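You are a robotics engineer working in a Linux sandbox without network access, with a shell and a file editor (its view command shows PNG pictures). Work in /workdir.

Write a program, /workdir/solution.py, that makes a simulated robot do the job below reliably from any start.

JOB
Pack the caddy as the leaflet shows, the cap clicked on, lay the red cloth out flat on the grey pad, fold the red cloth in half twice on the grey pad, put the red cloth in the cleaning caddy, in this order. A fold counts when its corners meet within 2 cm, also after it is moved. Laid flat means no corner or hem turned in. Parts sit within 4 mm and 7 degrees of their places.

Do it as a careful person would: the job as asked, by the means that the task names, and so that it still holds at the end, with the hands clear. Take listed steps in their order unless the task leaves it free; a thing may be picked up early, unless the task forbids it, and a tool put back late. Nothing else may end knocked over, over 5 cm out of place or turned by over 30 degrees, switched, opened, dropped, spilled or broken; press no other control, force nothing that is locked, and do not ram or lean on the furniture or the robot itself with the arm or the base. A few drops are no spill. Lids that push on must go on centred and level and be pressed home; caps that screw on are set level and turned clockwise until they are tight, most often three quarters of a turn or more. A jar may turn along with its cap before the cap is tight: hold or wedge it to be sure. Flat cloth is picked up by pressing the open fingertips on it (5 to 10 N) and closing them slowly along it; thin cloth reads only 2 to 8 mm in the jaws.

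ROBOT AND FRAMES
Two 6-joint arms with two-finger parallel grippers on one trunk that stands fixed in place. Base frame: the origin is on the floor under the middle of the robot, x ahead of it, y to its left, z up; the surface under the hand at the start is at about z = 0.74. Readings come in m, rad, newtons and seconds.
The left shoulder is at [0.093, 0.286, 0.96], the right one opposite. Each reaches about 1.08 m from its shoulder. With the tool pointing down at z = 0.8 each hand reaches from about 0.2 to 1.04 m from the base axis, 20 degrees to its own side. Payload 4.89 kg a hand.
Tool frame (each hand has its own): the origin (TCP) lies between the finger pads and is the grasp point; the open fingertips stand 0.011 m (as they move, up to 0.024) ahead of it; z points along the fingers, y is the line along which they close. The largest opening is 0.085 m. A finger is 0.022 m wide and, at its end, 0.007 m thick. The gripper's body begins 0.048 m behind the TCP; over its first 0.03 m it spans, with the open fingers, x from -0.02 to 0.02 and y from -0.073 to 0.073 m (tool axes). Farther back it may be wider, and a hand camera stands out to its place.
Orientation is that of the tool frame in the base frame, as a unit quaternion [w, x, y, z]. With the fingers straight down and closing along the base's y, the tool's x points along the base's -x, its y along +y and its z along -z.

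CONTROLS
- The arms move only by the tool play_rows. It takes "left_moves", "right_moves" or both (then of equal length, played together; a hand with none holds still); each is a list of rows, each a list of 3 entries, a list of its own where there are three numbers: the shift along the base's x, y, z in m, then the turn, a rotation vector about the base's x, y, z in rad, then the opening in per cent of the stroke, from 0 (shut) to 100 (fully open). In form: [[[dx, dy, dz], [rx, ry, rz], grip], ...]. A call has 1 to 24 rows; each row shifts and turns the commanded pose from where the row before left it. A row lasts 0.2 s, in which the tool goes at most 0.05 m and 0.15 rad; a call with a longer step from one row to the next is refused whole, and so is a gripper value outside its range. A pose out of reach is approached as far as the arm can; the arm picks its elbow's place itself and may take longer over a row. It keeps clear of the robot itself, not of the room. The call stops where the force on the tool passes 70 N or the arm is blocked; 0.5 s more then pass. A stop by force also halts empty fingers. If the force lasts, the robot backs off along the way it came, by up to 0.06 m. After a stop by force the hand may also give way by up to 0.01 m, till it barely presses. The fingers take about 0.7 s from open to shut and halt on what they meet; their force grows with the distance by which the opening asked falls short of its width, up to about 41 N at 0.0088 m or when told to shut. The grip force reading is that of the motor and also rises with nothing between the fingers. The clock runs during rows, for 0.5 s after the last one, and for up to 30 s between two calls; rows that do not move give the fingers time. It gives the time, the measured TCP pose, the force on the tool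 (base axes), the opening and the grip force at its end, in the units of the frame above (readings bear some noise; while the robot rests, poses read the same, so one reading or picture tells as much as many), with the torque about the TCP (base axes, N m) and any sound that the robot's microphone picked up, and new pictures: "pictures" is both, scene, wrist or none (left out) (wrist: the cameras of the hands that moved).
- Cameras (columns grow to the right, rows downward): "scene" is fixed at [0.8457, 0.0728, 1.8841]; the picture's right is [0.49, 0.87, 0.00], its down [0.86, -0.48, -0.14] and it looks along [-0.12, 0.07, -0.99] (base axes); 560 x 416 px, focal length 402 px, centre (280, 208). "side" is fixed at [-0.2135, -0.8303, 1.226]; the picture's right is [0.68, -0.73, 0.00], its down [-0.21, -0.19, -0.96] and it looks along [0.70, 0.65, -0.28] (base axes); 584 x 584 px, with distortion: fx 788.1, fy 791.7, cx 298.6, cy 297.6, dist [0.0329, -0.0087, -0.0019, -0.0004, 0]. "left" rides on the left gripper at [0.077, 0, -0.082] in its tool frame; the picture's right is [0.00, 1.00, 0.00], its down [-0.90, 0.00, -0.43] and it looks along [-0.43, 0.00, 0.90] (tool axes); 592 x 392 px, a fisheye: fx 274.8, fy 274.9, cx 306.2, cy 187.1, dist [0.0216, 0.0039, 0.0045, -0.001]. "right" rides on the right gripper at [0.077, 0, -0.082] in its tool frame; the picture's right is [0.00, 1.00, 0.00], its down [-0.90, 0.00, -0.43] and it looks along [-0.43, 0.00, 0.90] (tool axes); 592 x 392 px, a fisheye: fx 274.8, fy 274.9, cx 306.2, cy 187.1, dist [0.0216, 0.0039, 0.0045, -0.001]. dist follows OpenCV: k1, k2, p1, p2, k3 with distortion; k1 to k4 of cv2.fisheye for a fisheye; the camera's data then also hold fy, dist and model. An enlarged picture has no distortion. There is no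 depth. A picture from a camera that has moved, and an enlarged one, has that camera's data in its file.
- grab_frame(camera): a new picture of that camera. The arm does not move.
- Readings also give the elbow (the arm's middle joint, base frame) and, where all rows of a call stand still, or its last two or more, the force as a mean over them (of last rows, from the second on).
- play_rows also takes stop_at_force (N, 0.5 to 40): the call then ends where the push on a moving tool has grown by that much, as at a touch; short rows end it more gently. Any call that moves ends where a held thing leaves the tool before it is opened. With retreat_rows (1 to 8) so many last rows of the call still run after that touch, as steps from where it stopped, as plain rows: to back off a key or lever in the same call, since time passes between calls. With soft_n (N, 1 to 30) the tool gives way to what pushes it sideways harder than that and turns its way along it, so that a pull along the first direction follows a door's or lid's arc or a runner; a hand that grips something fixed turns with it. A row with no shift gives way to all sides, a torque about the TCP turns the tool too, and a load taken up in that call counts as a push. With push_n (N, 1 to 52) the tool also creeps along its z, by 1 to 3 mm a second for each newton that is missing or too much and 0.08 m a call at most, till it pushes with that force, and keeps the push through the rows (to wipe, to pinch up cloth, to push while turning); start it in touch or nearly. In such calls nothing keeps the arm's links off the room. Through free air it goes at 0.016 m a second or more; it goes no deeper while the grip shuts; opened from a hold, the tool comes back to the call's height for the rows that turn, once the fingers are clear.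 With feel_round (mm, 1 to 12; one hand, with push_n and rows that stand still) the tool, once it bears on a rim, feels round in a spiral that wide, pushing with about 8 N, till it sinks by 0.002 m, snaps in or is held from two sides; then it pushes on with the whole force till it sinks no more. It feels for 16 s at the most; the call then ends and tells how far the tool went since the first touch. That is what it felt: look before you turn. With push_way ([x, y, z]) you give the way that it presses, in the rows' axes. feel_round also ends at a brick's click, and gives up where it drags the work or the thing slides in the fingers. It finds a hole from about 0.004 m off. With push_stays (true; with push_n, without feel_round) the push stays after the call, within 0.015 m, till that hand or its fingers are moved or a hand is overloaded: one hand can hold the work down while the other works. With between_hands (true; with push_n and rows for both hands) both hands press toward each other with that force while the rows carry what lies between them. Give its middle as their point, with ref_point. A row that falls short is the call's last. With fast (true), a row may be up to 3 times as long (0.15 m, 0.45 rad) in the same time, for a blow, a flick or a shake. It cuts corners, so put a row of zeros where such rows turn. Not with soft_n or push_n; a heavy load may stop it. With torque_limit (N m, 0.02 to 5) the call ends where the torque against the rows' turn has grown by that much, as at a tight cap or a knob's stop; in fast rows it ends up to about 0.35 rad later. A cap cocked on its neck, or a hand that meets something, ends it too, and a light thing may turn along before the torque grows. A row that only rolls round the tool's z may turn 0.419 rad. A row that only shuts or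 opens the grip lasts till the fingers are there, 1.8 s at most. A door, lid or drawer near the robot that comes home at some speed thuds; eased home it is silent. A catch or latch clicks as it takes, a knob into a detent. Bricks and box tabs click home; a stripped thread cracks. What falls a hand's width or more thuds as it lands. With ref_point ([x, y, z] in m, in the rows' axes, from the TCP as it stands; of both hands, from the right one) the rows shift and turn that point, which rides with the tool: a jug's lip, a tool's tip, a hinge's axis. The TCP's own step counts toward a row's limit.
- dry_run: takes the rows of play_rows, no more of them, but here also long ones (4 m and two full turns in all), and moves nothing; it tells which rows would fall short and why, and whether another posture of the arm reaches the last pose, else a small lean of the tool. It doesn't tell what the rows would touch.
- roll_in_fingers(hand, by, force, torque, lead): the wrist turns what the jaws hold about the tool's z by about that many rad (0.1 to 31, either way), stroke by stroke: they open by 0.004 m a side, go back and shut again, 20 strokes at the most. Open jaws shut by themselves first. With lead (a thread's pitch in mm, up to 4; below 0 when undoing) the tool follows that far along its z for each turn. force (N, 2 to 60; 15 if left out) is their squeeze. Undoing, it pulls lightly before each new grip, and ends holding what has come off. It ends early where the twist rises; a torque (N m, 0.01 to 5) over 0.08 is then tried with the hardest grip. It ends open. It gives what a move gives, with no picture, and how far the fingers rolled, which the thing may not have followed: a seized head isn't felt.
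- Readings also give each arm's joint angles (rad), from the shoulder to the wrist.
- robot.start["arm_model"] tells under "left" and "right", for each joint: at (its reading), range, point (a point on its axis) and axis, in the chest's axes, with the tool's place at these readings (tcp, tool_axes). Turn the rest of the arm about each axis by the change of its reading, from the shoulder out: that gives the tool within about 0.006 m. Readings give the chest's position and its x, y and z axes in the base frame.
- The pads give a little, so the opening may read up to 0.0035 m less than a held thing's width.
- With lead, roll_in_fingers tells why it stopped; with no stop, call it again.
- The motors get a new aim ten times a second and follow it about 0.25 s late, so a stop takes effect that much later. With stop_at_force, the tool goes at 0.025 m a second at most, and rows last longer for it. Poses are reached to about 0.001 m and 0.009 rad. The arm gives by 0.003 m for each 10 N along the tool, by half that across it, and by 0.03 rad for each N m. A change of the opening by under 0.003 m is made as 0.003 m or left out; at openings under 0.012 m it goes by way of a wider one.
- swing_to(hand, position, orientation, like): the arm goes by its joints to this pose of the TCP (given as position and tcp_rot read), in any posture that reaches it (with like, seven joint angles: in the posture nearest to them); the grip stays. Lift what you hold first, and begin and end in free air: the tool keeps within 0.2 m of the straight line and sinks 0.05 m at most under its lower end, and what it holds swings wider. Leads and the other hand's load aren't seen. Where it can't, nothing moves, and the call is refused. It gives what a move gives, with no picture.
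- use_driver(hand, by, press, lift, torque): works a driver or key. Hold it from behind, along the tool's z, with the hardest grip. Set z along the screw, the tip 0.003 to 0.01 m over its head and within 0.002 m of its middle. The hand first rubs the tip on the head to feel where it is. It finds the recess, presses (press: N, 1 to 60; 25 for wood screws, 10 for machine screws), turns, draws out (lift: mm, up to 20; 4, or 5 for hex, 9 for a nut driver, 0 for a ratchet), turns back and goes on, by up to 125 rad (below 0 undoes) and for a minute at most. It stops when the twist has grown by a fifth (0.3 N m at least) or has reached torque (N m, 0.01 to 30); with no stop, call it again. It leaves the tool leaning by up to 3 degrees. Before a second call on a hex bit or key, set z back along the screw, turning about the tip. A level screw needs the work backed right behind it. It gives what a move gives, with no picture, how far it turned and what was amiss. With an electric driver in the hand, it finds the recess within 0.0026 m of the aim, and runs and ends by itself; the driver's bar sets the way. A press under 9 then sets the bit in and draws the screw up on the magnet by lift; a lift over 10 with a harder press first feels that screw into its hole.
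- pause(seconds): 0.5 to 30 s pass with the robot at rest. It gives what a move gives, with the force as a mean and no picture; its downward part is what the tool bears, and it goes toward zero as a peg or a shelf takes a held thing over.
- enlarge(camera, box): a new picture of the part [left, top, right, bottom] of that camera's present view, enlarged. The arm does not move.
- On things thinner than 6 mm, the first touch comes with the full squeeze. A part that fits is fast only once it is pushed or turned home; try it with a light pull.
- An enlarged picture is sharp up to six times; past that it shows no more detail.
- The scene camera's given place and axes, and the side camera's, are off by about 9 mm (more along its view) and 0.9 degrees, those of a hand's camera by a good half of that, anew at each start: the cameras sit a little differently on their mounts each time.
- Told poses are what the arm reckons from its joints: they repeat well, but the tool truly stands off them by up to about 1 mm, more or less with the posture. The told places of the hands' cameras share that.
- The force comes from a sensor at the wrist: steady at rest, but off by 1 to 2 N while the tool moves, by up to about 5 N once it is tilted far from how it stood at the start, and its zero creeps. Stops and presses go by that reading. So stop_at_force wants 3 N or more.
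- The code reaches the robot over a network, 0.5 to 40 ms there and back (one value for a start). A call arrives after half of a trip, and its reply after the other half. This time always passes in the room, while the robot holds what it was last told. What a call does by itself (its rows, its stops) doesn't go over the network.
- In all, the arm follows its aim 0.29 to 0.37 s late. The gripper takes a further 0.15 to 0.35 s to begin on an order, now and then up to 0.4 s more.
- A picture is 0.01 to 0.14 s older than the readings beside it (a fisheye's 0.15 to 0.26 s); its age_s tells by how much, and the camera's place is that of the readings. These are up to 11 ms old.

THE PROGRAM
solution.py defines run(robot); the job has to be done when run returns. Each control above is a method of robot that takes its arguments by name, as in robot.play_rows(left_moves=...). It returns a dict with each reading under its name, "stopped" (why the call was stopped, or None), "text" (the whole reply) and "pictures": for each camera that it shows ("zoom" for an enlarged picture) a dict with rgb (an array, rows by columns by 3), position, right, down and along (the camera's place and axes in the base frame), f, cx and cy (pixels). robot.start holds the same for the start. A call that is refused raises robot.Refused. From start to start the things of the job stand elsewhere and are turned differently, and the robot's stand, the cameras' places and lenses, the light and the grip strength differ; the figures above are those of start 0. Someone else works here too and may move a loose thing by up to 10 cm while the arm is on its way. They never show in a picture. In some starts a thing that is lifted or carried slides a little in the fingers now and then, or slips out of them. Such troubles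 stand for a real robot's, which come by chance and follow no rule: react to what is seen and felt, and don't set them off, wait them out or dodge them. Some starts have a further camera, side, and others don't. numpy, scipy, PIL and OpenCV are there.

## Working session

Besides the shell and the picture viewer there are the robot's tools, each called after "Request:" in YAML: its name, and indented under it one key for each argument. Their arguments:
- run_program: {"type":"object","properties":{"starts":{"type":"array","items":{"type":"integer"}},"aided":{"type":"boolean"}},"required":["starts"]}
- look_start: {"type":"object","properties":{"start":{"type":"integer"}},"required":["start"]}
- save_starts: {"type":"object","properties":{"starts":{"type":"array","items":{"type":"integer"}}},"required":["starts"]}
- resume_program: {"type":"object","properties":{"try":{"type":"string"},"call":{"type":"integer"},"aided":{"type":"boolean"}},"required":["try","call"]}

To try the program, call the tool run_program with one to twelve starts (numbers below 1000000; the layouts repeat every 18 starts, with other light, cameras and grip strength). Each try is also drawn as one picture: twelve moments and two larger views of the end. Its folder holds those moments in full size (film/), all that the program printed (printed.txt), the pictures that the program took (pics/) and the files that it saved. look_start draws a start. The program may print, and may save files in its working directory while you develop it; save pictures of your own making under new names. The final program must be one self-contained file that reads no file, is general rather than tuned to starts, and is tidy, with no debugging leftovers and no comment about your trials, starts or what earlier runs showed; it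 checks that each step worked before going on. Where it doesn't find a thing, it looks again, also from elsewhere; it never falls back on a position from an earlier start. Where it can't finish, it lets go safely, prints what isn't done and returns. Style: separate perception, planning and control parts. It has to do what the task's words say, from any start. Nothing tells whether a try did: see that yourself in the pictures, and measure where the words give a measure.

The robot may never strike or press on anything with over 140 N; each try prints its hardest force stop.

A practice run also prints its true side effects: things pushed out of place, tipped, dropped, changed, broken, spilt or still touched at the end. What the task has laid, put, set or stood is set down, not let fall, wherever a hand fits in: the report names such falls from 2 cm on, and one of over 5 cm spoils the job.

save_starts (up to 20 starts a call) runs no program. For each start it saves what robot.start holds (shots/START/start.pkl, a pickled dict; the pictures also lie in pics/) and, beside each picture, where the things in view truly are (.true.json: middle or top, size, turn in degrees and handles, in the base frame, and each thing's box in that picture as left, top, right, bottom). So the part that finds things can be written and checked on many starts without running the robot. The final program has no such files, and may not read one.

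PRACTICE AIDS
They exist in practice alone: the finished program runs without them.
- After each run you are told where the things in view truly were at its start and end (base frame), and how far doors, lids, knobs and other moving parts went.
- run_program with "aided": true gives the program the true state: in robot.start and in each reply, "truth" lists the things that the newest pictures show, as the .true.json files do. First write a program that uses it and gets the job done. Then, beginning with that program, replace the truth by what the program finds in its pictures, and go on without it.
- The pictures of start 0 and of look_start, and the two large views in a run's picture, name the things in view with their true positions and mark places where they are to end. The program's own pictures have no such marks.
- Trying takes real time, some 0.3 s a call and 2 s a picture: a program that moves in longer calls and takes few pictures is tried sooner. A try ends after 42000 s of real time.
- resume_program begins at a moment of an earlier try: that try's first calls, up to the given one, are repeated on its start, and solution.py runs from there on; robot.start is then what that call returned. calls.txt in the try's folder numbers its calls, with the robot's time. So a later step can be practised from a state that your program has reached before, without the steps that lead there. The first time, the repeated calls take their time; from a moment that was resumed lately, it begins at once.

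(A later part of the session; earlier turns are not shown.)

```bash
cd /workdir/dev; cat src/72_survey.py src/80_fold.py b2.py b3.py
```

```text
# ======================================================================================
# Control: looking
# ======================================================================================

FAIR_FIT, GOOD_FIT = 0.55, 0.68


class Survey:
    """Takes pictures, and keeps the room up to date with what they show."""

    def __init__(self, rig, room):
        self.rig, self.room = rig, room
        self.views = {part: [] for part in PARTS}
        self.cap_known = False

    def begin(self):
        """Finds the pad, and from its outline how each camera sits on its mount."""
        rig, room = self.rig, self.room
        rig.move(PARKING)
        for _ in range(3):
            scene = rig.look("scene")
            room.pad = Pad.spot(scene)
            if room.pad:
                break
        else:
            raise Trouble("the grey pad is not to be seen")
        seen, room.leaflet = room.pad, spot_leaflet(scene, room.pad)
        for _ in range(2):
            views = self.pad_views("left", 1.0) + self.pad_views("right", -1.0)
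            guess = next(filter(None, map(Pad.spot, views)), room.pad)
            room.pad, shares = calibrate(guess, views, 0.05, 0.01)
            log("calibrated", room.pad.p, np.round(shares, 2))  #D
            if np.median(shares) > 0.6:
                break
        room.pad = calibrate(self.touch_pad(), views, 0.005)[0]
        log("touched", room.pad.p)  #D
        rig.park()
        aim_camera(scene, seen.p, room.pad.p)
        calibrate(room.pad, [rig.zoom("scene", room.pad.p, 0.56)], 1e-5)
        room.outline = spot_table(scene, room.table)

    def touch_pad(self):
        """The pad's pose, with its height as the shut fingertips feel it."""
        rig, pad = self.rig, self.room.pad
        tool = Pose(pad.apply([-0.08, -0.06, finger_reach(0.0)]), tool_axes())
        rig.travel("right", tool.raised(0.04), 0.0)
        touched = (rig.move({"right": tool.raised(0.006)}, step=0.005, stop_at_force=4.0)
                   or rig.move({"right": tool.raised(-0.008)}, step=0.001, stop_at_force=3.0))
        height = rig.pose("right").p[2] - tool.p[2]
        rig.move({"right": tool.raised(0.04)})
        return pad.raised(height) if touched and abs(height) < 0.006 else pad

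    def pad_views(self, hand, side):
        rig, views = self.rig, []
        rig.park(other_hand(hand))
        for yaws, leans in (((0.0,), (0.45,)), ((-1.5 * side, -1.2 * side), (-0.2, 0.0, 0.2)),
                            ((0.0,), (-0.1, 0.1)), ((1.5 * side, 1.2 * side), (-0.2, 0.0, 0.2)),
                            ((2.6 * side, 2.2 * side), (-0.5, -0.7))):
            pose = plan_look(rig.arms[hand], rig.cameras[hand].mount, self.room.pad.p, 0.38,
                             self.room, yaws, leans)
            if pose:
                rig.travel(hand, pose)
                views.append(rig.look(hand))
        return views

    def screened(self, view, without=None):
        return view.behind(self.room.boxes(without, cloth=False))

    def overview(self):
        """Finds the caddy, the leaflet, the loose parts and the cloth with the scene camera."""
        rig, room = self.rig, self.room
        rig.park()
        scene = rig.look("scene")
        room.leaflet = spot_leaflet(scene, room.pad)
        rough = Caddy.spot(scene, room.table) or room.caddy
        if rough is None:
            raise Trouble("the caddy is not to be seen")
        room.caddy = rough
        zooms = [rig.zoom("scene", rough.raised(Caddy.HEIGHT).p, 0.42)]
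        room.caddy = Caddy.refine(rough, [zooms[0].behind(room.part_boxes())], 0.01)[0]
        earlier, room.loose = room.loose, {}
        for part in (BOTTLE, ERASER, BRUSH, CAP):
            if part in room.packed:
                continue
            hints = [scene.on_level(middle, room.table + 0.02)
                     for middle in colour_blobs(self.screened(scene), part.key, room.outline)[:3]]
            for hint in ([earlier[part].p] if part in earlier else []) + hints:
                view = next((z for z in zooms if z.frames(hint, 75)), None)
                if view is None:
                    view = rig.zoom("scene", hint, 0.42)
                    zooms.append(view)
                if self.spot(part, view, FAIR_FIT):
                    break
        room.heap = spot_heap(scene.behind(room.part_boxes()), room.table, room.outline)
        told(self)  #D

    def cloth(self):
        """Finds the caddy and the cloth, and takes the cloth's shape from an enlarged view."""
        rig, room = self.rig, self.room
        for _ in range(3):
            self.overview()
            if room.heap:
                middle = at_height(room.heap.pose.p, room.level_at(room.heap.pose.p) + 0.002)
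                size = max(2 * np.linalg.norm(room.heap.half[:2]) + 0.06, 0.3)
                sheet = Sheet(rig.zoom("scene", middle, size).behind(room.part_boxes() + [room.leaflet]),
                              middle, size + 0.04, room.outline)
                if sheet.area:
                    return sheet
        raise Trouble("the cloth is not to be seen")

    def spot(self, part, view, least):
        view = self.screened(view, part)
        pose, score = spot_part(part, view, self.room.outline, self.room.level_at)
        log("  spot", part.name, view.camera.name, round(score, 2), pose and pose.p)  #D
        if score > least:
            self.room.loose[part], self.views[part] = pose, [view]
            self.cap_known &= part is not CAP
        return score > least

    def peer(self, hand, point, distance, **choices):
        """Takes the hand's camera to where it looks at the point; tells whether it could."""
        rig = self.rig
        pose = plan_look(rig.arms[hand], rig.cameras[hand].mount, point, distance, self.room, **choices)
        if pose:
            rig.park(other_hand(hand))
            rig.travel(hand, pose, STROKE)
        return pose is not None

    def find(self, part):
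        """Looks for a part with the scene camera, then with the hands' cameras all over the table."""
        rig, room = self.rig, self.room
        self.overview()
        seat = room.seat(part)
        if part not in room.loose or np.linalg.norm((room.loose[part].p - seat.p)[:2]) < 0.03:
            self.check_seat(part)
        for y, x in itertools.product((0.3, 0.0, -0.3, 0.55, -0.55), (-0.08, 0.16)):
            hand, point = HANDS[y < 0], room.pad.apply([x, y, 0.0])
            if part not in room.loose and self.peer(hand, point, 0.4):
                self.spot(part, rig.zoom(hand, point, 0.42), GOOD_FIT)
        if part not in room.loose:
            raise Trouble("the %s is not to be seen" % part.name)

    def close_up(self, hand, part, pose):
        return self.screened(self.rig.zoom(hand, pose.p, 1.1 * part.size.max() + 0.05), part)

    def check_loose(self, hand, part):
        """Takes a close look at a loose part, and finds it anew if it has been moved."""
        room = self.room
        view = self.close_up(hand, part, room.loose[part])
        pose, score = refine_part(part, room.loose[part], [view])
        unmoved = np.linalg.norm(pose.p - room.loose[part].p) < 0.004
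        log("  check", part.name, round(score, 2), off(self.rig, part, pose))  #D
        if score > GOOD_FIT:
            self.views[part] = self.views[part][-2:] + [view] if unmoved else [view]
            room.loose[part] = refine_part(part, pose, self.views[part], reaches=(0.004, 0.003))[0]
            log("  joint", len(self.views[part]), off(self.rig, part, room.loose[part]))  #D
            return room.loose[part]
        propped, score = refine_part(part, pose, self.views[part][-2:] + [view],
                                     (0.01, 0.01, 0.01, 0.2, 0.2, 0.2), (0.015, 0.008, 0.004, 0.002))
        log("  propped", round(score, 2), off(self.rig, part, propped))  #D
        if not self.spot(part, self.rig.zoom(hand, pose.p, 0.4), max(score - 0.05, FAIR_FIT)):
            if score < GOOD_FIT:
                del room.loose[part]
                raise Trouble("the %s is not where it was seen" % part.name)
            room.loose[part], self.views[part] = propped, self.views[part] + [view]
        return room.loose[part]

    def check_cap(self):
        """Looks at an end of the loose cap, to tell its open end from its top."""
        rig, room = self.rig, self.room
        cap = room.loose[CAP]
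        for hand in sorted(HANDS, key=lambda h: np.linalg.norm(cap.p - rig.arms[h].base)):
            endwise = wrap(bearing(cap.R[:, 2]) - rig.arms[hand].outward(cap.p), math.pi)
            choices = {} if abs(cap.R[2, 2]) > 0.7 else dict(
                yaws=endwise + np.array([0.0, 0.5, -0.5, 0.8, -0.8]), leans=(0.35, 0.6))
            if self.peer(hand, cap.p, 0.22, **choices):
                cap = self.check_loose(hand, CAP)
                view = self.views[CAP][-1]
                seen = refine_part(CAP, cap, [view], reaches=(0.003, 0.0015))[0]
                facing = cap.R[:, 2] @ unit(view.pose.p - cap.p)
                log("  hollow", round(hollowness(view, seen), 2), round(facing, 2))  #D
                if abs(facing) > 0.3:
                    if (hollowness(view, seen) > 0.2) == (facing > 0):
                        room.loose[CAP] = Pose(cap.p, cap.R * [1, -1, -1])
                    self.cap_known = True
                    return

    def check_caddy(self, hand, point):
        """Takes a close look at the caddy round a point; returns how far that point has moved."""
        rig, room = self.rig, self.room
        part, held = rig.loads[hand] or (None, None)
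        screens = room.part_boxes(part) + (part.boxes(rig.pose(hand) @ held) if part else [])
        before = room.caddy
        pose, share = Caddy.refine(before, [rig.zoom(hand, point, 0.3).behind(screens)])
        log("  caddy", round(share, 2), caddy_off(rig, pose))  #D
        if share < FAIR_FIT:
            wide = rig.look(hand).behind(screens)
            guesses = [before, Caddy.spot(rig.look("scene"), room.table), Caddy.spot(wide, room.table)]
            pose, share = max((Caddy.refine(guess, [wide], 0.02) for guess in guesses if guess),
                              key=lambda fit: fit[1])
            log("  caddy anew", round(share, 2), caddy_off(rig, pose))  #D
            if share < 0.4:
                raise Trouble("the caddy is not where it was seen")
        room.caddy = pose
        return np.linalg.norm((pose @ before.inverse()).apply(point) - point)

    def check_seat(self, part):
        """Looks at a part's place; a part that is seen there counts as loose at that pose."""
        room = self.room
        elsewhere, room.loose[part] = room.loose.get(part), room.seat(part).raised(0.01)
        reached = self.peer("right", room.seat(part).p, 0.24, leans=np.arange(0.2, 0.9, 0.1))
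        del room.loose[part]
        if not reached:
            raise Trouble("the caddy is out of reach")
        self.check_caddy("right", room.seat(part).p)
        seat = room.seat(part)
        view = self.close_up("right", part, seat)
        fits = [refine_part(part, seat.raised(height), [view], (0.001, 0.001, 0.004, 0.03, 0.03, 0.05),
                            (0.006, 0.004, 0.002)) for height in (0.0, 0.01, 0.02)]
        pose, score = max(fits, key=lambda fit: fit[1] - 4.0 * abs(fit[0].p[2] - seat.p[2]))
        log("  seated", part.name, [round(f[1], 2) for f in fits], (pose.p - seat.p) * 1000, round(part.offset(pose, seat)[1], 3), off(self.rig, part, pose))  #D
        if score > 0.45:
            room.loose[part], self.views[part] = pose, []
        elif elsewhere:
            room.loose[part] = elsewhere
# ======================================================================================
# Control: spreading, folding and stowing the cloth
# ======================================================================================

TIP_IN_JAWS = 0.03
P = dict(inset=0.019, gap=0.024, press=7.0, close=3, sweep=0.035, drag=0.04, open=0.03)  #D


class Folder:
    """Handles the cloth."""

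    def __init__(self, rig, room, survey):
        self.rig, self.room, self.survey = rig, room, survey
        self.planner = None

    def inspect(self):
        sheet = self.survey.cloth()
        self.planner = ClothPlanner(self.rig.arms, self.room)
        return sheet

    def follow(self, course, count, gap=None, **options):
        path = self.planner.path(course, count)
        return self.rig.move(path, None if gap is None else dict.fromkeys(path, gap), **options)

    def pinch(self, pinches, holds):
        """Presses the open fingertips on the cloth and shuts them."""
        rig = self.rig
        for hand in sorted(holds, key=lambda h: -holds[h].p[0]):
            rig.travel(hand, holds[hand].pose().raised(PINCH_HOVER), pinches[hand].gap)
        rig.move({h: hold.pose().raised(0.004) for h, hold in holds.items()}, step=0.005, stop_at_force=5.0)
        rig.grip({h: pinch.gap for h, pinch in pinches.items()}, rows=4, push_n=P["press"])
        tipshot(rig, holds, "press")  #D
        rig.grip(dict.fromkeys(holds, 0.0), rows=P["close"])
        rig.move({h: hold.pose().raised(0.025) for h, hold in holds.items()}, step=0.012)
        pinched(rig, pinches, holds)  #D
        if min(map(rig.gap, holds)) < 0.001:
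            raise Trouble("the fingers did not catch the cloth")
        return {h: hold.shifted(0.025 * UP) for h, hold in holds.items()}

    def let_go(self, holds, outs):
        """Opens the fingers, and strokes each corner flat on the way out."""
        tipshot(self.rig, holds, "down")  #D
        self.rig.grip(dict.fromkeys(holds, P["open"]))
        tipshot(self.rig, holds, "open")  #D
        self.follow(arching(holds, {h: hold.shifted(0.03 * UP) for h, hold in holds.items()}, 0.0), 2)
        tipshot(self.rig, holds, "up", -0.03)  #D

    def spread_by(self, corners):
        """Lifts the cloth by two corners, draws it taut and lays it over the pad."""
        rig, pad = self.rig, self.room.pad
        outs = {h: pad.R @ unit([1.0, side, 0.0]) for h, side in SIDES.items()}

        def places(x, span, height):
            shift = max(span / 2 - 0.13, 0.0) + 0.002
            return {h: pad.apply([x, shift + side * span / 2, height]) for h, side in SIDES.items()}

        far = CLOTH_SIDE / 2 - 0.7 * TIP_IN_JAWS
        ways = []
        for order in (corners, corners[::-1]):
            pinches = {h: Pinch(c, P["inset"], P["gap"]) for h, c in zip(HANDS, order)}
            wheel = wrap(bearing(pad.R[:, 1]) - bearing(order[0].p - order[1].p))
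            if abs(wheel) < 2.0:
                swings = {}
                for hand, pinch in pinches.items():
                    twist = wrap(bearing(outs[hand]) - bearing(pinch.corner.out) - wheel)
                    flipped = not -0.35 * math.pi < twist * SIDES[hand] < 0.65 * math.pi
                    swings[hand] = wheel + (wrap(twist + math.pi) if flipped else twist)
                ways += [(cost + 0.2 * abs(wheel), pinches, start, end) for cost, start, end
                         in self.planner.moves(pinches, places(far, 0.255, 0.003), swings)]
        span = np.linalg.norm(corners[0].p - corners[1].p) - 2 * TIP_IN_JAWS

        def hanging(span):
            return {h: Hold(point, end[h].yaw)
                    for h, point in places(far - 0.275 - P["drag"], span, 0.33).items()}

        for _, pinches, start, end in sorted(ways, key=lambda way: way[0]):
            try:
                self.planner.path(wheeling(start, hanging(span), math.sqrt), 20)
                break
            except Trouble:
                continue
        else:
            return False
        lifted = self.pinch(pinches, start)
        span = min(span, 0.23)
        self.follow(wheeling(lifted, hanging(span), math.sqrt), 20)
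        rig.rest()
        self.follow(wheeling(hanging(span), hanging(0.43)), int((0.43 - span) / 0.005), stop_at_force=3.0)
        tips = [rig.pose(h).apply([0.0, 0.0, finger_reach(0.0)]) for h in HANDS]
        span = np.linalg.norm(tips[0] - tips[1]) - 0.002
        hung(rig, span)  #D
        if span > 0.31:
            far -= 0.04
        end = {h: Hold(point, end[h].yaw, end[h].tilt) for h, point in places(far, span, 0.004).items()}
        self.follow(wheeling(hanging(span), end, lambda t: t ** 1.15), 20)
        self.let_go(end, outs)
        return True

    def spread(self):
        for _ in range(P["rounds"]):
            sheet = self.inspect()
            pairs = spreading_pairs(sheet)
            sheet_seen(self.rig, sheet, pairs[0][1:])  #D
            if sheet.area > 0.97 * CLOTH_SIDE ** 2:
                return
            for _, *corners in pairs[:6]:
                if self.spread_by(corners):
                    break
        sheet_seen(self.rig, self.inspect(), ())  #D
def body(rig, room, survey):
    room.pad = Pose(at_height(room.pad.p, 0.7444), room.pad.R); pad = room.pad
    f = Folder(rig, room, survey); f.planner = ClothPlanner(rig.arms, room)
    holds = {h: hold_of(rig, h) for h in HANDS}
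    outs = {h: pad.R @ unit([1.0, side, 0.0]) for h, side in SIDES.items()}
    def go(a, b, n=3, **k): f.follow(arching(a, b, 0.0), n, **k); return b
    rig.grip(dict.fromkeys(holds, 0.016))
    a = go(holds, {h: x.shifted(0.05 * outs[h]) for h, x in holds.items()}, 6); a = go(a, lifted(a, 0.03), 1)
    b = {h: Hold([0.72, -0.05 + 0.09 * s, 0.7444], 0.0) for h, s in SIDES.items()}
    rig.move(f.planner.poses(lifted(b, 0.04)), dict.fromkeys(HANDS, 0.0)); go(lifted(b, 0.04), lifted(b, 0.0))
    c = go(b, {h: x.shifted([-0.03, 0.035, 0]) for h, x in b.items()}, 5); go(c, lifted(c, 0.04), 1)
    q = quad_seen(f, 'shifted')
    for i, h in ((3, 'right'), (0, 'right'), (1, 'left'), (0, 'right')):
        tip = at_height(q.corners[i], 0.7444); w = unit(tip - at_height(q.middle, 0.7444)); o = other_hand(h)
        def at(d, z): return {h: Hold(tip + d * w + z * UP, wrap(bearing(w) + math.pi / 2, math.pi))}
        rig.park(o); rig.travel(h, f.planner.poses(at(-0.075, 0.04))[h], 0.0); tipshot(rig, [h], 'before', -0.04, 0.22)
        a = go(at(-0.075, 0.04), at(-0.075, 0.014), 2); a = go(a, at(-0.035, 0.012), 5); a = go(a, at(-0.018, 0.004), 5)
        rig.grip({h: 0.0}, rows=6, push_n=6.0); log('pat', balance(rig, h)); corners_now(rig, 'pressed %d' % i)
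        a = go(a, at(-0.018, 0.04), 2)
        tipshot(rig, [h], 'patted', -0.04, 0.15); corners_now(rig, 'patted %d' % i)
    q = quad_seen(f, 'ironed'); hung(rig, 0)
def take(f, pinches, holds, press=7.0):
    rig = f.rig
    for h in sorted(holds, key=lambda h: -holds[h].p[0]):
        rig.travel(h, holds[h].pose().raised(PINCH_HOVER), pinches[h].gap)
    for h in holds:
        rig.move({h: holds[h].pose().raised(0.005)}, step=0.01, stop_at_force=5.0); rig.grip({h: pinches[h].gap}, rows=7, push_n=press); log('  press', h, balance(rig, h))
    g = pinches['left'].gap; gaps = list(np.arange(g - 0.005, 0.0125, -0.005)) + [0.0] * 3
    rig.play({h: [rig.pose(h).raised(0.0002 * (i + 1)) for i in range(len(gaps))] for h in holds}, dict.fromkeys(holds, gaps))
    log('  shut', [(rig.gap(h), rig.squeeze(h)) for h in holds])
    try: rig.move({h: holds[h].pose().raised(0.02) for h in holds})
    except Stopped: log('left the tool')
    pinched(rig, pinches, holds)
    return {h: x.shifted(0.02 * UP) for h, x in holds.items()}
def fold(f, q, i, gap, pitch):
    rig = f.rig; way = unit(q.outs[i] - q.outs[i - 2]); c = q.corners
    a, b = (c[i] + c[i - 1]) / 2, (c[(i + 1) % 4] + c[i - 2]) / 2
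    a, b = a + 0.017 * unit(b - a), b + 0.017 * unit(a - b); ways = []
    for pts in ((a, b), (b, a)):
        pinches = {h: Pinch(as_corner(at_height(p, 0.7456), way), 0.0, gap) for h, p in zip(HANDS, pts)}
        ends = {h: at_height(p.p + 0.065 * way, 0.7444 + 0.008) for h, p in pinches.items()}
        ways += [(w[0], pinches, w[1], w[2]) for w in f.planner.moves(pinches, ends, dict.fromkeys(HANDS, 0.0))]
    cost, pinches, start, end = min(ways, key=lambda w: w[0]); log('cost', cost, [(x.p, x.yaw, x.tilt) for x in start.values()])
    low = take(f, pinches, start)
    if min(map(rig.gap, HANDS)) < 0.001: raise Trouble('missed')
    up = lifted(low, 0.125); f.follow(arching(low, up, 0), 8); hung(rig, 0)
    back = {h: x.shifted(-0.12 * way) for h, x in up.items()}; f.follow(arching(up, back, 0), 5)
    for x in end.values(): x.tilt = x.tilt + pitch * np.cross(UP, way)
    def course(t):
        hs = {h: back[h].toward(end[h], t) for h in HANDS}
        for h in HANDS: hs[h].p[2] = back[h].toward(end[h], t ** 1.3).p[2]
        return hs
    f.follow(course, 16); hung(rig, 0); corners_now(rig, 'down')
    rig.grip(dict.fromkeys(HANDS, 0.022))
    past = {h: x.shifted(0.045 * way) for h, x in end.items()}
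    f.follow(arching(end, past, 0), 6); f.follow(arching(past, lifted(past, 0.04), 0), 1); tipshot(rig, HANDS, 'swept', -0.04, 0.2)
def body(rig, room, survey):
    room.pad = Pose(at_height(room.pad.p, 0.7444), room.pad.R); pad = room.pad
    f = Folder(rig, room, survey); f.planner = ClothPlanner(rig.arms, room)
    holds = {h: hold_of(rig, h) for h in HANDS}
    outs = {h: pad.R @ unit([1.0, side, 0.0]) for h, side in SIDES.items()}
    def go(a, b, n=3, **k): f.follow(arching(a, b, 0.0), n, **k); return b
    rig.grip(dict.fromkeys(holds, 0.016))
    a = go(holds, {h: x.shifted(0.05 * outs[h]) for h, x in holds.items()}, 6); a = go(a, lifted(a, 0.03), 1)
    q = quad_seen(f, 'laid')
    fold(f, q, 2, 0.04, 0.7)
    q = quad_seen(f, 'fold1'); log(corner_spread(rig)); hung(rig, 0)
    fold(f, q, 1, 0.045, 0.0)
    q = quad_seen(f, 'fold2'); log(corner_spread(rig))
```

```bash
cd /workdir/dev; cat dbg.py e7.py src/50_kin.py src/55_room.py
```

```text
import pickle, time, traceback
np.set_printoptions(precision=4, suppress=True, linewidth=170)
T0 = time.time(); TRUE = {}; NPIC = [0]; LASTPIC = [0]
def log(*a):
    with open('log.txt', 'a') as f: print(*a, file=f)
def keep(name, obj): pickle.dump(obj, open(name + '.pkl', 'wb'))
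def note(reply):
    for t in reply.get('truth', []) or []:
        TRUE[t['name'], 'centre' in t] = t
def truth(name, centre=True): return TRUE.get((name, centre))
def pictured(rig, cam, reply):
    note(reply); NPIC[0] += 1; LASTPIC[0] = next(iter(reply["pictures"].values()))
LIMIT = [700]
def played(rig, paths, count, options):
    r = rig.reading
    if r['time_s'] > LIMIT[0]: raise RuntimeError('time limit')
    extra = [l[:170] for l in r['text'].split('\n') if l.strip() and not l.startswith(('left_', 'right_', 'chest', 'time_s', 'left joints', 'right joints', 'stopped', 'truth'))]
    log('    t%.1f' % r['time_s'], count, {k: v for k, v in options.items() if k != 'push_way'} or '', *['%s %s gap %.1f gf %.0f F %s' % (h[0], rig.pose(h).p, 1000 * rig.gap(h), r[h + '_grip_force'], rig.force(h).round(1)) for h in paths], 'STOP ' + r['stopped'][:130] if r['stopped'] else '', extra or '')
def off(rig, part, pose):
    t = truth(part.name)
    if not t: return ''
    return 'err %s tilt %.1f/%s' % (((pose.p - t['centre']) * 1000).round(1), math.degrees(math.acos(min(1, abs(pose.R[2, 2])))), t.get('tilt'))
def caddy_off(rig, pose):
    t = truth('cleaning caddy')
    if not t: return ''
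    return 'err %s yaw %.1f/%s' % (((pose.raised(0.021).p - t['centre']) * 1000).round(1), math.degrees(bearing(pose.R[:, 0])), t.get('yaw'))
def told(s):
    r = s.room
    log('overview caddy', caddy_off(s.rig, r.caddy), 'heap', r.heap and (r.heap.pose.p, r.heap.half), *['\n    %s %s' % (p.name, off(s.rig, p, q)) for p, q in r.loose.items()])
def where(rig, hand, part, tag):
    ld = rig.loads[hand]
    log('  at', tag, 'seat off', ((rig.pose(hand) @ ld[1]).p - rig.room.seat(part).p) * 1000 if ld else (rig.pose(hand).p - rig.room.seat(part).p) * 1000, 'T', rig.reading[hand + '_ft_torque'])
def checkpoint(rig, name):
    r = rig.room
    keep('cp_' + name, dict(cams={n: (c.correction.p, c.correction.R, c.gains) for n, c in rig.cameras.items()}, pad=(r.pad.p, r.pad.R), outline=r.outline, **({'caddy': (r.caddy.p, r.caddy.R)} if r.caddy else {}), packed=[p.name for p in r.packed], t=rig.reading['time_s']))
    log('CHECKPOINT', name, 't', rig.reading['time_s'], 'pics', NPIC[0], 'real', round(time.time() - T0))
def resumed(robot, cp):
    """rig for a resumed run; cp is a checkpoint pickle"""
    d = pickle.load(open(cp, 'rb'))
    robot.start['pictures'] = {}
    for n in HANDS + ('scene',):
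        r = robot.grab_frame(camera=n); note(r); robot.start['pictures'][n] = r['pictures'][n]
    room = Room(); rig = Rig(robot, room); survey = Survey(rig, room)
    for n, (p, R, g) in d['cams'].items():
        rig.cameras[n].correction = Pose(p, R); rig.cameras[n].gains = g
    room.pad = Pose(*d['pad']); room.packed = {p for p in PARTS if p.name in d['packed']}
    scene = View(rig.cameras['scene'], robot.start['pictures']['scene'], np.vstack([rig.balls(h) for h in HANDS]))
    room.outline = d.get('outline', None)
    if room.outline is None: room.outline = spot_table(scene, room.table)
    room.leaflet = spot_leaflet(scene, room.pad); room.caddy = Pose(*d['caddy']) if 'caddy' in d else Caddy.spot(scene, room.table)
    for h in HANDS:
        if rig.gap(h) < 0.008: rig.asked[h] = 0.0
    return room, rig, survey
NSHEET = [0]
def true_corners(rig):
    t = truth('red cloth')
    return (np.array(t['own_corners']), t['lies_open']) if t and 'own_corners' in t else (np.zeros((0, 3)), 0)
def sheet_seen(rig, S, chosen, tag=''):
    tc, opened = true_corners(rig); NSHEET[0] += 1
    im = np.clip(S.rgb * 200 / np.percentile(S.rgb[S.mask > 0], 95), 0, 255).astype(np.uint8).copy()
    cv2.polylines(im, [S.plan.cell(S.outline).round().astype(np.int32)], True, (255, 255, 0), 1)
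    im = np.ascontiguousarray(im.transpose(1, 0, 2)[::-1, ::-1]); H, W = im.shape[:2]
    def px(p): c = S.plan.cell(p); return (int(W - 1 - c[1]), int(H - 1 - c[0]))
    for c in S.corners:
        if c.likeness > 0.15: cv2.putText(im, '%d' % (100 * c.likeness), px(c.p + 0.022 * c.out), 0, 0.55, (255, 255, 255), 2)
    for c in chosen: cv2.line(im, px(c.p), px(c.p + 0.025 * c.out), (0, 255, 255), 3)
    for p in tc: cv2.circle(im, px(p), 4, (0, 255, 0), 1)
    cv2.putText(im, '%s %.0f%% true %.0f t%.0f' % (tag, 100 * S.area / CLOTH_SIDE ** 2, 100 * opened if opened <= 1.5 else opened, rig.reading['time_s']), (5, 22), 0, 0.7, (255, 255, 0), 2)
    cv2.imwrite('sheet%02d.png' % NSHEET[0], im[..., ::-1])
    log('SHEET', NSHEET[0], tag, 'area %.3f' % (S.area / CLOTH_SIDE ** 2), 'true', opened, tc.round(3).tolist(), 'chosen', [(c.p.round(3).tolist(), round(c.likeness, 2)) for c in chosen], 'real', round(time.time() - T0))
def side_shot(rig, p, size=0.5):
    try:
        r = rig.robot.grab_frame(camera='side') if 'side' not in SIDE else None
        if r: SIDE['side'] = r['pictures']['side']
        q = SIDE['side']; L = Lens(q); e = told_pose(q); u = L.pixels(e.inverse().apply(p)); h = L.f[0] * size / 2 / np.linalg.norm(p - e.p)
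        u = np.clip(u, h, L.size - h); r = rig.robot.enlarge(camera='side', box=[int(v) for v in (*(u - h), *(u + h))]); note(r); return r
    except Exception as ex:
        r = rig.robot.grab_frame(camera='scene'); note(r); return r
SIDE = {}
def tips_vs_corners(rig, hands):
    tc, _ = true_corners(rig); out = []
    for h in hands:
        tip = rig.pose(h) @ Pose([0, 0, 0.024])
        if len(tc):
            k = np.linalg.norm(tc - tip.p, axis=1).argmin(); out.append('%s gap %.1f gf %.0f corner%d in tool %s' % (h[0], 1000 * rig.gap(h), rig.squeeze(h), k, (1000 * tip.inverse().apply(tc[k])).round(0)))
        else: out.append('%s gap %.1f gf %.0f' % (h[0], 1000 * rig.gap(h), rig.squeeze(h)))
    return out
def pinched(rig, pinches, holds):
    rig.rest(); note(rig.robot.grab_frame(camera='scene'))
    log('  PINCHED', *tips_vs_corners(rig, holds), 'lean', [round(float(np.linalg.norm(h.tilt)), 2) for h in holds.values()])
    tipshot(rig, holds, "lift")
def hung(rig, span):
    m = (rig.pose('left').p + rig.pose('right').p) / 2; m = m if m[0] > 0.5 else rig.room.pad.p
    r = side_shot(rig, at_height(m, (m[2] + 0.74) / 2), 0.55 if m[2] > 1 else 0.4); NSHEET[0] += 1
    cv2.imwrite('sheet%02d.png' % NSHEET[0], next(iter(r['pictures'].values()))['rgb'][..., ::-1])
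    log('  HUNG span %.3f' % span, *tips_vs_corners(rig, HANDS), [rig.force(h).round(1) for h in HANDS])
NTIP = [0]; TIPS = [True]
def tipshot(rig, hands, tag, dz=0.0, size=0.09):
    if not TIPS[0]: return
    for h in hands:
        p = rig.pose(h).apply([0, 0, 0.022]) + dz * UP
        rig.zoom(h, p, size); NTIP[0] += 1
        cv2.imwrite('tip%03d_%s_%s.png' % (NTIP[0], h[0], tag), LASTPIC[0]['rgb'][..., ::-1])
def hold_of(rig, h):
    q = rig.pose(h); z = q.R[:, 2]
    tilt = np.cross(-UP, z); tilt = unit(tilt) * math.asin(min(1, np.linalg.norm(tilt)))
    R0 = turn(-tilt) @ q.R
    return Hold(q.apply([0, 0, finger_reach(0)]) - 0.009 * abs(q.R[2, 0]) * UP, bearing(-R0[:, 0]), tilt)
def lifted(holds, dz): return {h: x.shifted(dz * UP) for h, x in holds.items()}
def square_of(sheet):
    (cx, cy), size, a = cv2.minAreaRect((sheet.outline[:, :2] * 1000).astype(np.float32))
    a = math.radians(a); k = round(a / (math.pi / 2)); size = np.array(size[::-1] if k % 2 else size) / 1000
    return Pose([cx / 1000, cy / 1000, 0.7444], turn(UP * (a - k * math.pi / 2))), size
def corners_now(rig, tag):
    rig.rest(); note(rig.robot.grab_frame(camera='scene')); tc, o = true_corners(rig)
    log('  CORNERS', tag, 't%.0f' % rig.reading['time_s'], o, (tc * 1000).round().astype(int).tolist()); return tc
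def quad_seen(f, tag):
    sheet = f.inspect(); q = Quad(sheet); sheet_seen(f.rig, sheet, (), tag)
    log('  QUAD', (q.corners[:, :2] * 1000).round().astype(int).tolist(), 'len', (q.lengths * 1000).round(), 'blunt', (q.blunt * 1000).round(), 'dents', (q.dents * 1000).round(), 'bulge %.0f' % (1000 * q.bulge))
    return q
def as_corner(p, out): return Corner(p, [turn(UP * a) @ -out for a in (0.7, -0.7)])
def balance(rig, h):
    q = rig.pose(h); F = rig.force(h); T = np.array(rig.reading[h + '_ft_torque'])
    return 'F %.1f off %.0f z %.4f' % (F[2], 1000 * (T @ q.R[:, 0]) / -max(F[2], 1), q.apply([0, 0, finger_reach(rig.gap(h))])[2])
def corner_spread(rig):
    tc, o = true_corners(rig); d = cdist(tc, tc)
    return 'pairs 01 %.0f 12 %.0f 23 %.0f 30 %.0f 02 %.0f 13 %.0f' % tuple(1000 * d[a, b] for a, b in ((0, 1), (1, 2), (2, 3), (3, 0), (0, 2), (1, 3)))
def run(robot):
    note(robot.start)
    room = Room(); rig = Rig(robot, room); survey = Survey(rig, room); packer = Packer(rig, room, survey)
    try:
        survey.begin(); checkpoint(rig, 'begin')
        for part in PARTS:
            survey.overview()
            packer.pack(part); checkpoint(rig, part.name.split()[-1])
        rig.park(); rig.look('scene')
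    except Exception:
        log(traceback.format_exc())
# ======================================================================================
# Planning: what the arms reach and what they would touch
# ======================================================================================

def finger_reach(gap):
    """How far the fingertips stand ahead of the TCP at this opening."""
    return 0.024 - 0.013 * (min(gap, STROKE) / STROKE) ** 2.4


@functools.lru_cache(maxsize=64)
def hand_balls(gap):
    """Balls (x, y, z, radius) that fill the gripper and its camera, in tool axes."""
    tip, side = finger_reach(gap), gap / 2
    balls = [(0.0, 0.0, z, 0.041) for z in (-0.095, -0.13, -0.17, -0.21, -0.25)]
    balls += [(0.084, 0.0, -0.095, 0.024), (0.055, 0.0, -0.11, 0.014), (-0.04, 0.0, -0.085, 0.02),
              (0.0, 0.0, -0.068, 0.022)]
    for y in (1, -1):
        for x in (0.006, -0.006):
            balls += [(x, y * (side + 0.004), tip - back, 0.005) for back in (0.005, 0.014)]
        balls += [(0.0, y * (side + 0.007), tip - 0.03, 0.012),
                  (0.0, y * (side + 0.014), tip - 0.05, 0.017),
                  (0.0, y * (0.034 + side * 0.5), -0.055, 0.02),
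                  (0.0, y * 0.048, -0.08, 0.022)]
    return np.array(balls)


def placed_balls(tool, gap):
    balls = hand_balls(round(gap, 3))
    return np.column_stack([tool.apply(balls[:, :3]), balls[:, 3]])


def ball_gap(a, b):
    """The least free distance between two sets of balls."""
    if not len(a) or not len(b):
        return 1.0
    return float((cdist(a[:, :3], b[:, :3]) - a[:, 3:] - b[:, 3]).min())


class ArmModel:
    """Closed-form posture of one arm for a tool pose, with the elbow up."""

    def __init__(self, model, chest):
        point, axis = np.array(model["point"]), np.array(model["axis"])
        across = unit(axis[1])
        in_plane = np.eye(3) - np.outer(across, across)
        self.base = chest + point[0]
        self.offset = (point[5] - point[0]) @ across
        self.upper = np.linalg.norm(in_plane @ (point[3] - point[1]))
        self.fore = np.linalg.norm(in_plane @ (point[4] - point[3]))
        self.link = abs((point[6] - point[5]) @ unit(axis[5]))
        self.hand = abs((np.array(model["tcp"]) - point[5]) @ unit(axis[6]))
        self.roll_limit = model["range"][6][1]

    def wrist(self, pose):
        """The wrist's place, its link's direction, the axis across the arm, the forearm's end."""
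        ax, ay, az = pose.R[:, 2]
        wrist = pose.p - self.hand * pose.R[:, 2] - self.base
        radius = max(math.hypot(wrist[0], wrist[1]), abs(self.offset) + 1e-3)
        swing = bearing(wrist) - math.asin(self.offset / radius)
        cx, cy = -math.sin(swing), math.cos(swing)
        link = np.array([-az * cy, az * cx, ax * cy - ay * cx])
        across = np.array([cx, cy, 0.0])
        return wrist, link, across, wrist - self.link * unit(link) - self.offset * across

    def posture(self, pose):
        """Spare length of the arm (m), roll of the wrist, its bend off the singular pose."""
        _, link, _, joint = self.wrist(pose)
        roll = math.atan2(link @ pose.R[:, 1], -link @ pose.R[:, 0])
        return self.upper + self.fore - np.linalg.norm(joint), roll, np.linalg.norm(link)

    def roll(self, pose):
        return self.posture(pose)[1]

    def reaches(self, pose, spare=0.012):
        left, roll, bend = self.posture(pose)
        return spare < left < 0.55 and abs(roll) < self.roll_limit - 0.05 and bend > 0.35

    def balls(self, pose, gap):
        """Balls that fill the hand, the wrist and the arm."""
        wrist, link, across, joint = self.wrist(pose)
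        link = unit(link)
        span = min(np.linalg.norm(joint), self.upper + self.fore - 1e-6)
        along = (span ** 2 + self.upper ** 2 - self.fore ** 2) / (2 * span)
        elbow = unit(joint) * along + np.cross(unit(joint), across) * math.sqrt(
            max(self.upper ** 2 - along ** 2, 0.0))
        inward = self.offset * across
        bend = wrist - self.link * link
        links = ((wrist, bend - 0.02 * link, 0.042, 4), (bend, joint - 0.15 * inward, 0.042, 5),
                 (joint, elbow, 0.045, 9), (elbow, elbow + inward * 1.1, 0.062, 4),
                 (elbow + inward, inward, 0.06, 7))
        parts = [np.column_stack([np.linspace(a, b, n) + self.base, np.full(n, r)])
                 for a, b, r, n in links]
        return np.vstack([placed_balls(pose, gap)] + parts)

    def rolled(self, point, along, roll):
        """The pose at this point, with the fingers along this direction and the wrist at this roll."""
        link = unit(self.wrist(Pose(point, np.column_stack([along] * 3)))[1])
        x = -math.cos(roll) * link - math.sin(roll) * np.cross(along, link)
        return Pose(point, np.column_stack([x, np.cross(along, x), along]))

    def drawn_in(self, pose, least=0.0):
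        """The pose, shifted toward the arm's base by that much or as far as it takes to reach it."""
        spare, roll, _ = self.posture(pose)
        if spare > 0.006 and not least:
            return pose
        inward = unit(at_height(self.base - pose.p, 0.0))
        for shift in np.arange(least, 0.5, 0.01):
            near = self.rolled(pose.p + shift * inward, pose.R[:, 2], roll)
            if self.posture(near)[0] > 0.006:
                break
        return near

    def outward(self, point):
        """The heading in which the hand points when the arm stretches to this point."""
        away = np.asarray(point)[:2] - self.base[:2]
        return bearing(away) - 0.5 * math.asin(self.offset / np.linalg.norm(away))

    def easy_pose(self, point, yaw=None, least=0.0, spare=0.02):
        """The most upright pose at this point that the arm reaches."""
        yaw = self.outward(point) if yaw is None else yaw
        for lean in np.arange(least, 1.45, 0.03):
            pose = Pose(point, tool_axes(yaw, lean))
            if self.reaches(pose, spare):
                return pose
        return None
SLIDE = 0.03


class Room:
    """What stands where, as far as it is known."""

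    SEATS = {part: Pose(socket + UP * (middle - Caddy.SOCKET_DEPTH), turn(UP * math.pi / 2))
             for part, socket, middle in ((BOTTLE, Caddy.ROUND_SOCKET, 0.063),
                                          (CAP, Caddy.ROUND_SOCKET, 0.116),
                                          (ERASER, Caddy.WIDE_SOCKET, 0.0425),
                                          (BRUSH, Caddy.SMALL_SOCKET, 0.0675))}

    def __init__(self):
        self.pad = self.caddy = self.leaflet = self.heap = self.outline = None
        self.loose = {}
        self.packed = set()

    @property
    def table(self):
        return self.pad.p[2] - Pad.THICKNESS

    def seat(self, part):
        return self.caddy @ self.SEATS[part]

    def level_at(self, points):
        """Height of the table, the pad or the caddy under the points."""
        level = np.where((np.abs(self.pad.inverse().apply(points)[..., :2]) < Pad.SIDE / 2).all(-1),
                         self.pad.p[2], self.table)
        if self.caddy is None:
            return level
        local = self.caddy.inverse().apply(points)[..., :2]
        floor = np.where(local[..., 0] > Caddy.SIZE[0] / 2 - Caddy.BLOCK, Caddy.HEIGHT, Caddy.FLOOR)
        return np.where((np.abs(local) < np.array(Caddy.SIZE) / 2).all(-1), self.table + floor, level)

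    def part_boxes(self, without=None):
        poses = {**self.loose, **{part: self.seat(part) for part in self.packed}}
        return [box for part, pose in poses.items() if part is not without
                for box in part.boxes(pose)]

    def boxes(self, without=None, cloth=True):
        """All that stands up from the table."""
        return (self.part_boxes(without) + ([] if self.caddy is None else Caddy.boxes(self.caddy))
                + [box for box in (self.leaflet, self.heap if cloth else None) if box is not None])


def glide(arm, a, b):
    """Close poses from a to b, along which the wrist stays inside its range."""
    tilt = np.cross(a.R[:, 2], b.R[:, 2])
    tilt = unit(tilt) * math.atan2(np.linalg.norm(tilt), a.R[:, 2] @ b.R[:, 2])
    first, last = arm.roll(a), arm.roll(b)

    def between(count):
        return [arm.rolled(a.p + t * (b.p - a.p), turn(t * tilt) @ a.R[:, 2], first + t * (last - first))
                for t in np.arange(count + 1) / count]

    rough = between(8)
    swing = max(np.linalg.norm(turn_between(p.R, q.R)) for p, q in zip(rough, rough[1:])) * 8
    return between(max(1, math.ceil(np.linalg.norm(b.p - a.p) / 0.038), math.ceil(swing / 0.125)))[1:]


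def plan_route(arm, start, goal, gap, room, other_arm, load=None):
    """A path from start to goal that keeps clear and low; load is (part, its pose in the tool)."""
    boxes = Boxes(room.boxes(without=load and load[0]))

    def clearance(pose):
        balls = arm.balls(pose, gap)
        if load:
            balls = np.vstack([balls, load[0].balls_at((pose @ load[1]).raised(-SLIDE / 2))])
        return min(boxes.gap(balls), (balls[:, 2] - balls[:, 3]).min() - room.pad.p[2],
                   ball_gap(balls, other_arm) - 0.01)

    def lifted(pose, height):
        return arm.drawn_in(Pose(at_height(pose.p, height), pose.R))

    def least_height(pose, margin):
        return next((z for z in np.arange(pose.p[2], 1.3, 0.015)
                     if clearance(lifted(pose, z)) > margin), np.inf)

    def route(track, margin):
        """The track, raised over what is in its way."""
        needs = [min(margin, at_start + 0.25 * np.linalg.norm(q.p - start.p),
                     at_goal + 0.25 * np.linalg.norm(q.p - goal.p)) for q in track]
        heights = np.array([least_height(q, need) for q, need in zip(track, needs)])
        if not np.isfinite(heights).all():
            return None
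        bumps = np.where(heights > [q.p[2] for q in track], heights, 0.0)
        apart = np.abs(np.subtract.outer(*[np.arange(len(track))] * 2))
        heights = np.maximum(heights, (bumps - 0.025 * np.maximum(apart - 1, 0)).max(1))
        path = [start] + [lifted(q, z) for q, z in zip(track, heights)] + [goal]
        needs = [at_start] + needs + [at_goal]
        for a, b, need in zip(path, path[1:], np.minimum(needs[:-1], needs[1:])):
            if not arm.reaches(b, 0.003) or clearance(a.toward(b, 0.5)) < min(need, 0.012) - 0.002:
                return None
        return [b for a, b in zip(path, path[1:])
                if np.linalg.norm(b.p - a.p) + np.abs(b.R - a.R).max() > 1e-4] or [goal]

    at_start, at_goal = clearance(start) - 0.002, clearance(goal) - 0.002
    direct = [start] + glide(arm, start, goal)
    hubs = [arm.drawn_in(direct[len(direct) // 2], inward) for inward in (0.12, 0.25)]
    tracks = [direct] + [[start] + glide(arm, start, hub) + glide(arm, hub, goal) for hub in hubs]
    for margin in (0.028, 0.012):
        routes = []
        for track in tracks:
            routes += filter(None, [route(track, margin)])
            if routes and not load:
                break
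        if routes:
            return min(routes, key=lambda r: sum(q.p[2] - room.table for q in r))
    raise Trouble("no free way for the hand")


def plan_look(arm, mount, target, distance, room, yaws=(0.0, 0.6, -0.6, 1.2, -1.2), leans=None):
    """A pose from which the hand's camera looks at the target from this far; None if there is none."""
    boxes = Boxes(room.boxes())
    for lean in np.arange(-0.2, 0.9, 0.1) if leans is None else leans:
        for yaw in yaws:
            R = tool_axes(arm.outward(target) + yaw, lean)
            pose = Pose(target - R @ (distance * mount.R[:, 2] + mount.p), R)
            if arm.reaches(pose, 0.02) and boxes.gap(arm.balls(pose, STROKE)) > 0.035:
                return pose
    return None
```

```bash
cd /workdir; ls runs; ls runs/025_start13 | head -50; ls shots/0 shots/0/pics; cat shots/0/pics/*scene.true.json | head -c 3500
```

```text
002_start1
003_start1
004_start1
005_start0
005_start3
005_start4
005_start9
006_start0
007_start0
008_start1
008_start11
008_start18
008_start22
008_start35
008_start5
009_start0
009_start1
009_start2
009_start3
010_start0
010_start10
010_start11
010_start12
010_start13
010_start3
010_start4
010_start5
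010_start6
010_start7
010_start8
010_start9
011_start13
012_start13
013_start12
013_start13
013_start3
013_start4
013_start8
013_start9
014_start13
015_start13
016_start13
017_start13
018_start13
019_start13
020_start13
021_start13
022_start13
023_start13
024_start13
025_start13
calls.txt
cp.pkl
film
film.png
log.txt
pics
printed.txt
sheet01.png
sheet02.png
sheet03.png
solution.py
tip001_r_before.png
tip002_r_patted.png
tip003_r_before.png
tip004_r_patted.png
tip005_l_before.png
tip006_l_patted.png
tip007_r_before.png
tip008_r_patted.png
shots/0:
pics
start.pkl

shots/0/pics:
000_left.json
000_left.png
000_left.true.json
000_right.json
000_right.png
000_right.true.json
000_scene.json
000_scene.png
000_scene.true.json
000_side.json
000_side.png
000_side.true.json
{"time_s": 0.0, "things": [{"name": "mister bottle", "centre": [0.941, 0.324, 0.803], "size": [0.042, 0.042, 0.126], "yaw": 94.0, "tilt": 0, "foot_top_z": [0.74, 0.866], "box": [370, 238, 393, 255]}, {"name": "felt eraser", "centre": [1.09, 0.382, 0.782], "size": [0.025, 0.045, 0.085], "yaw": -89.0, "tilt": 0, "foot_top_z": [0.74, 0.825], "box": [415, 274, 443, 295]}, {"name": "dusting brush", "centre": [0.65, 0.346, 0.748], "size": [0.038, 0.016, 0.135], "yaw": 19.0, "tilt": 90, "foot_top_z": [0.74, 0.756], "box": [311, 136, 349, 176]}, {"name": "mister cap", "centre": [0.953, 0.391, 0.756], "size": [0.029, 0.029, 0.032], "yaw": -151.0, "tilt": 0, "foot_top_z": [0.74, 0.772], "box": [394, 233, 408, 244]}, {"name": "red cloth", "centre": [0.791, 0.266, 0.763], "corners": [[0.757, 0.362, 0.745], [0.745, 0.141, 0.745], [0.783, 0.121, 0.745], [0.804, 0.354, 0.791]], "top_z": 0.805, "own_corners": [[0.757, 0.362, 0.745], [0.829, 0.303, 0.746], [0.745, 0.141, 0.745], [0.738, 0.3, 0.745]], "lies_open": 0.21, "box": [286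, 185, 365, 234]}, {"name": "grey pad", "top": [0.78, 0.015, 0.744], "size": [0.356, 0.356], "yaw": -90.0}, {"name": "cleaning caddy", "top": [0.739, -0.295, 0.746], "size": [0.21, 0.203], "yaw": -90.0}, {"name": "cleaning caddy", "centre": [0.77, -0.295, 0.761], "size": [0.224, 0.28, 0.042], "yaw": -90.0, "tilt": 0, "foot_top_z": [0.74, 0.782], "box": [89, 240, 213, 376]}]}
```

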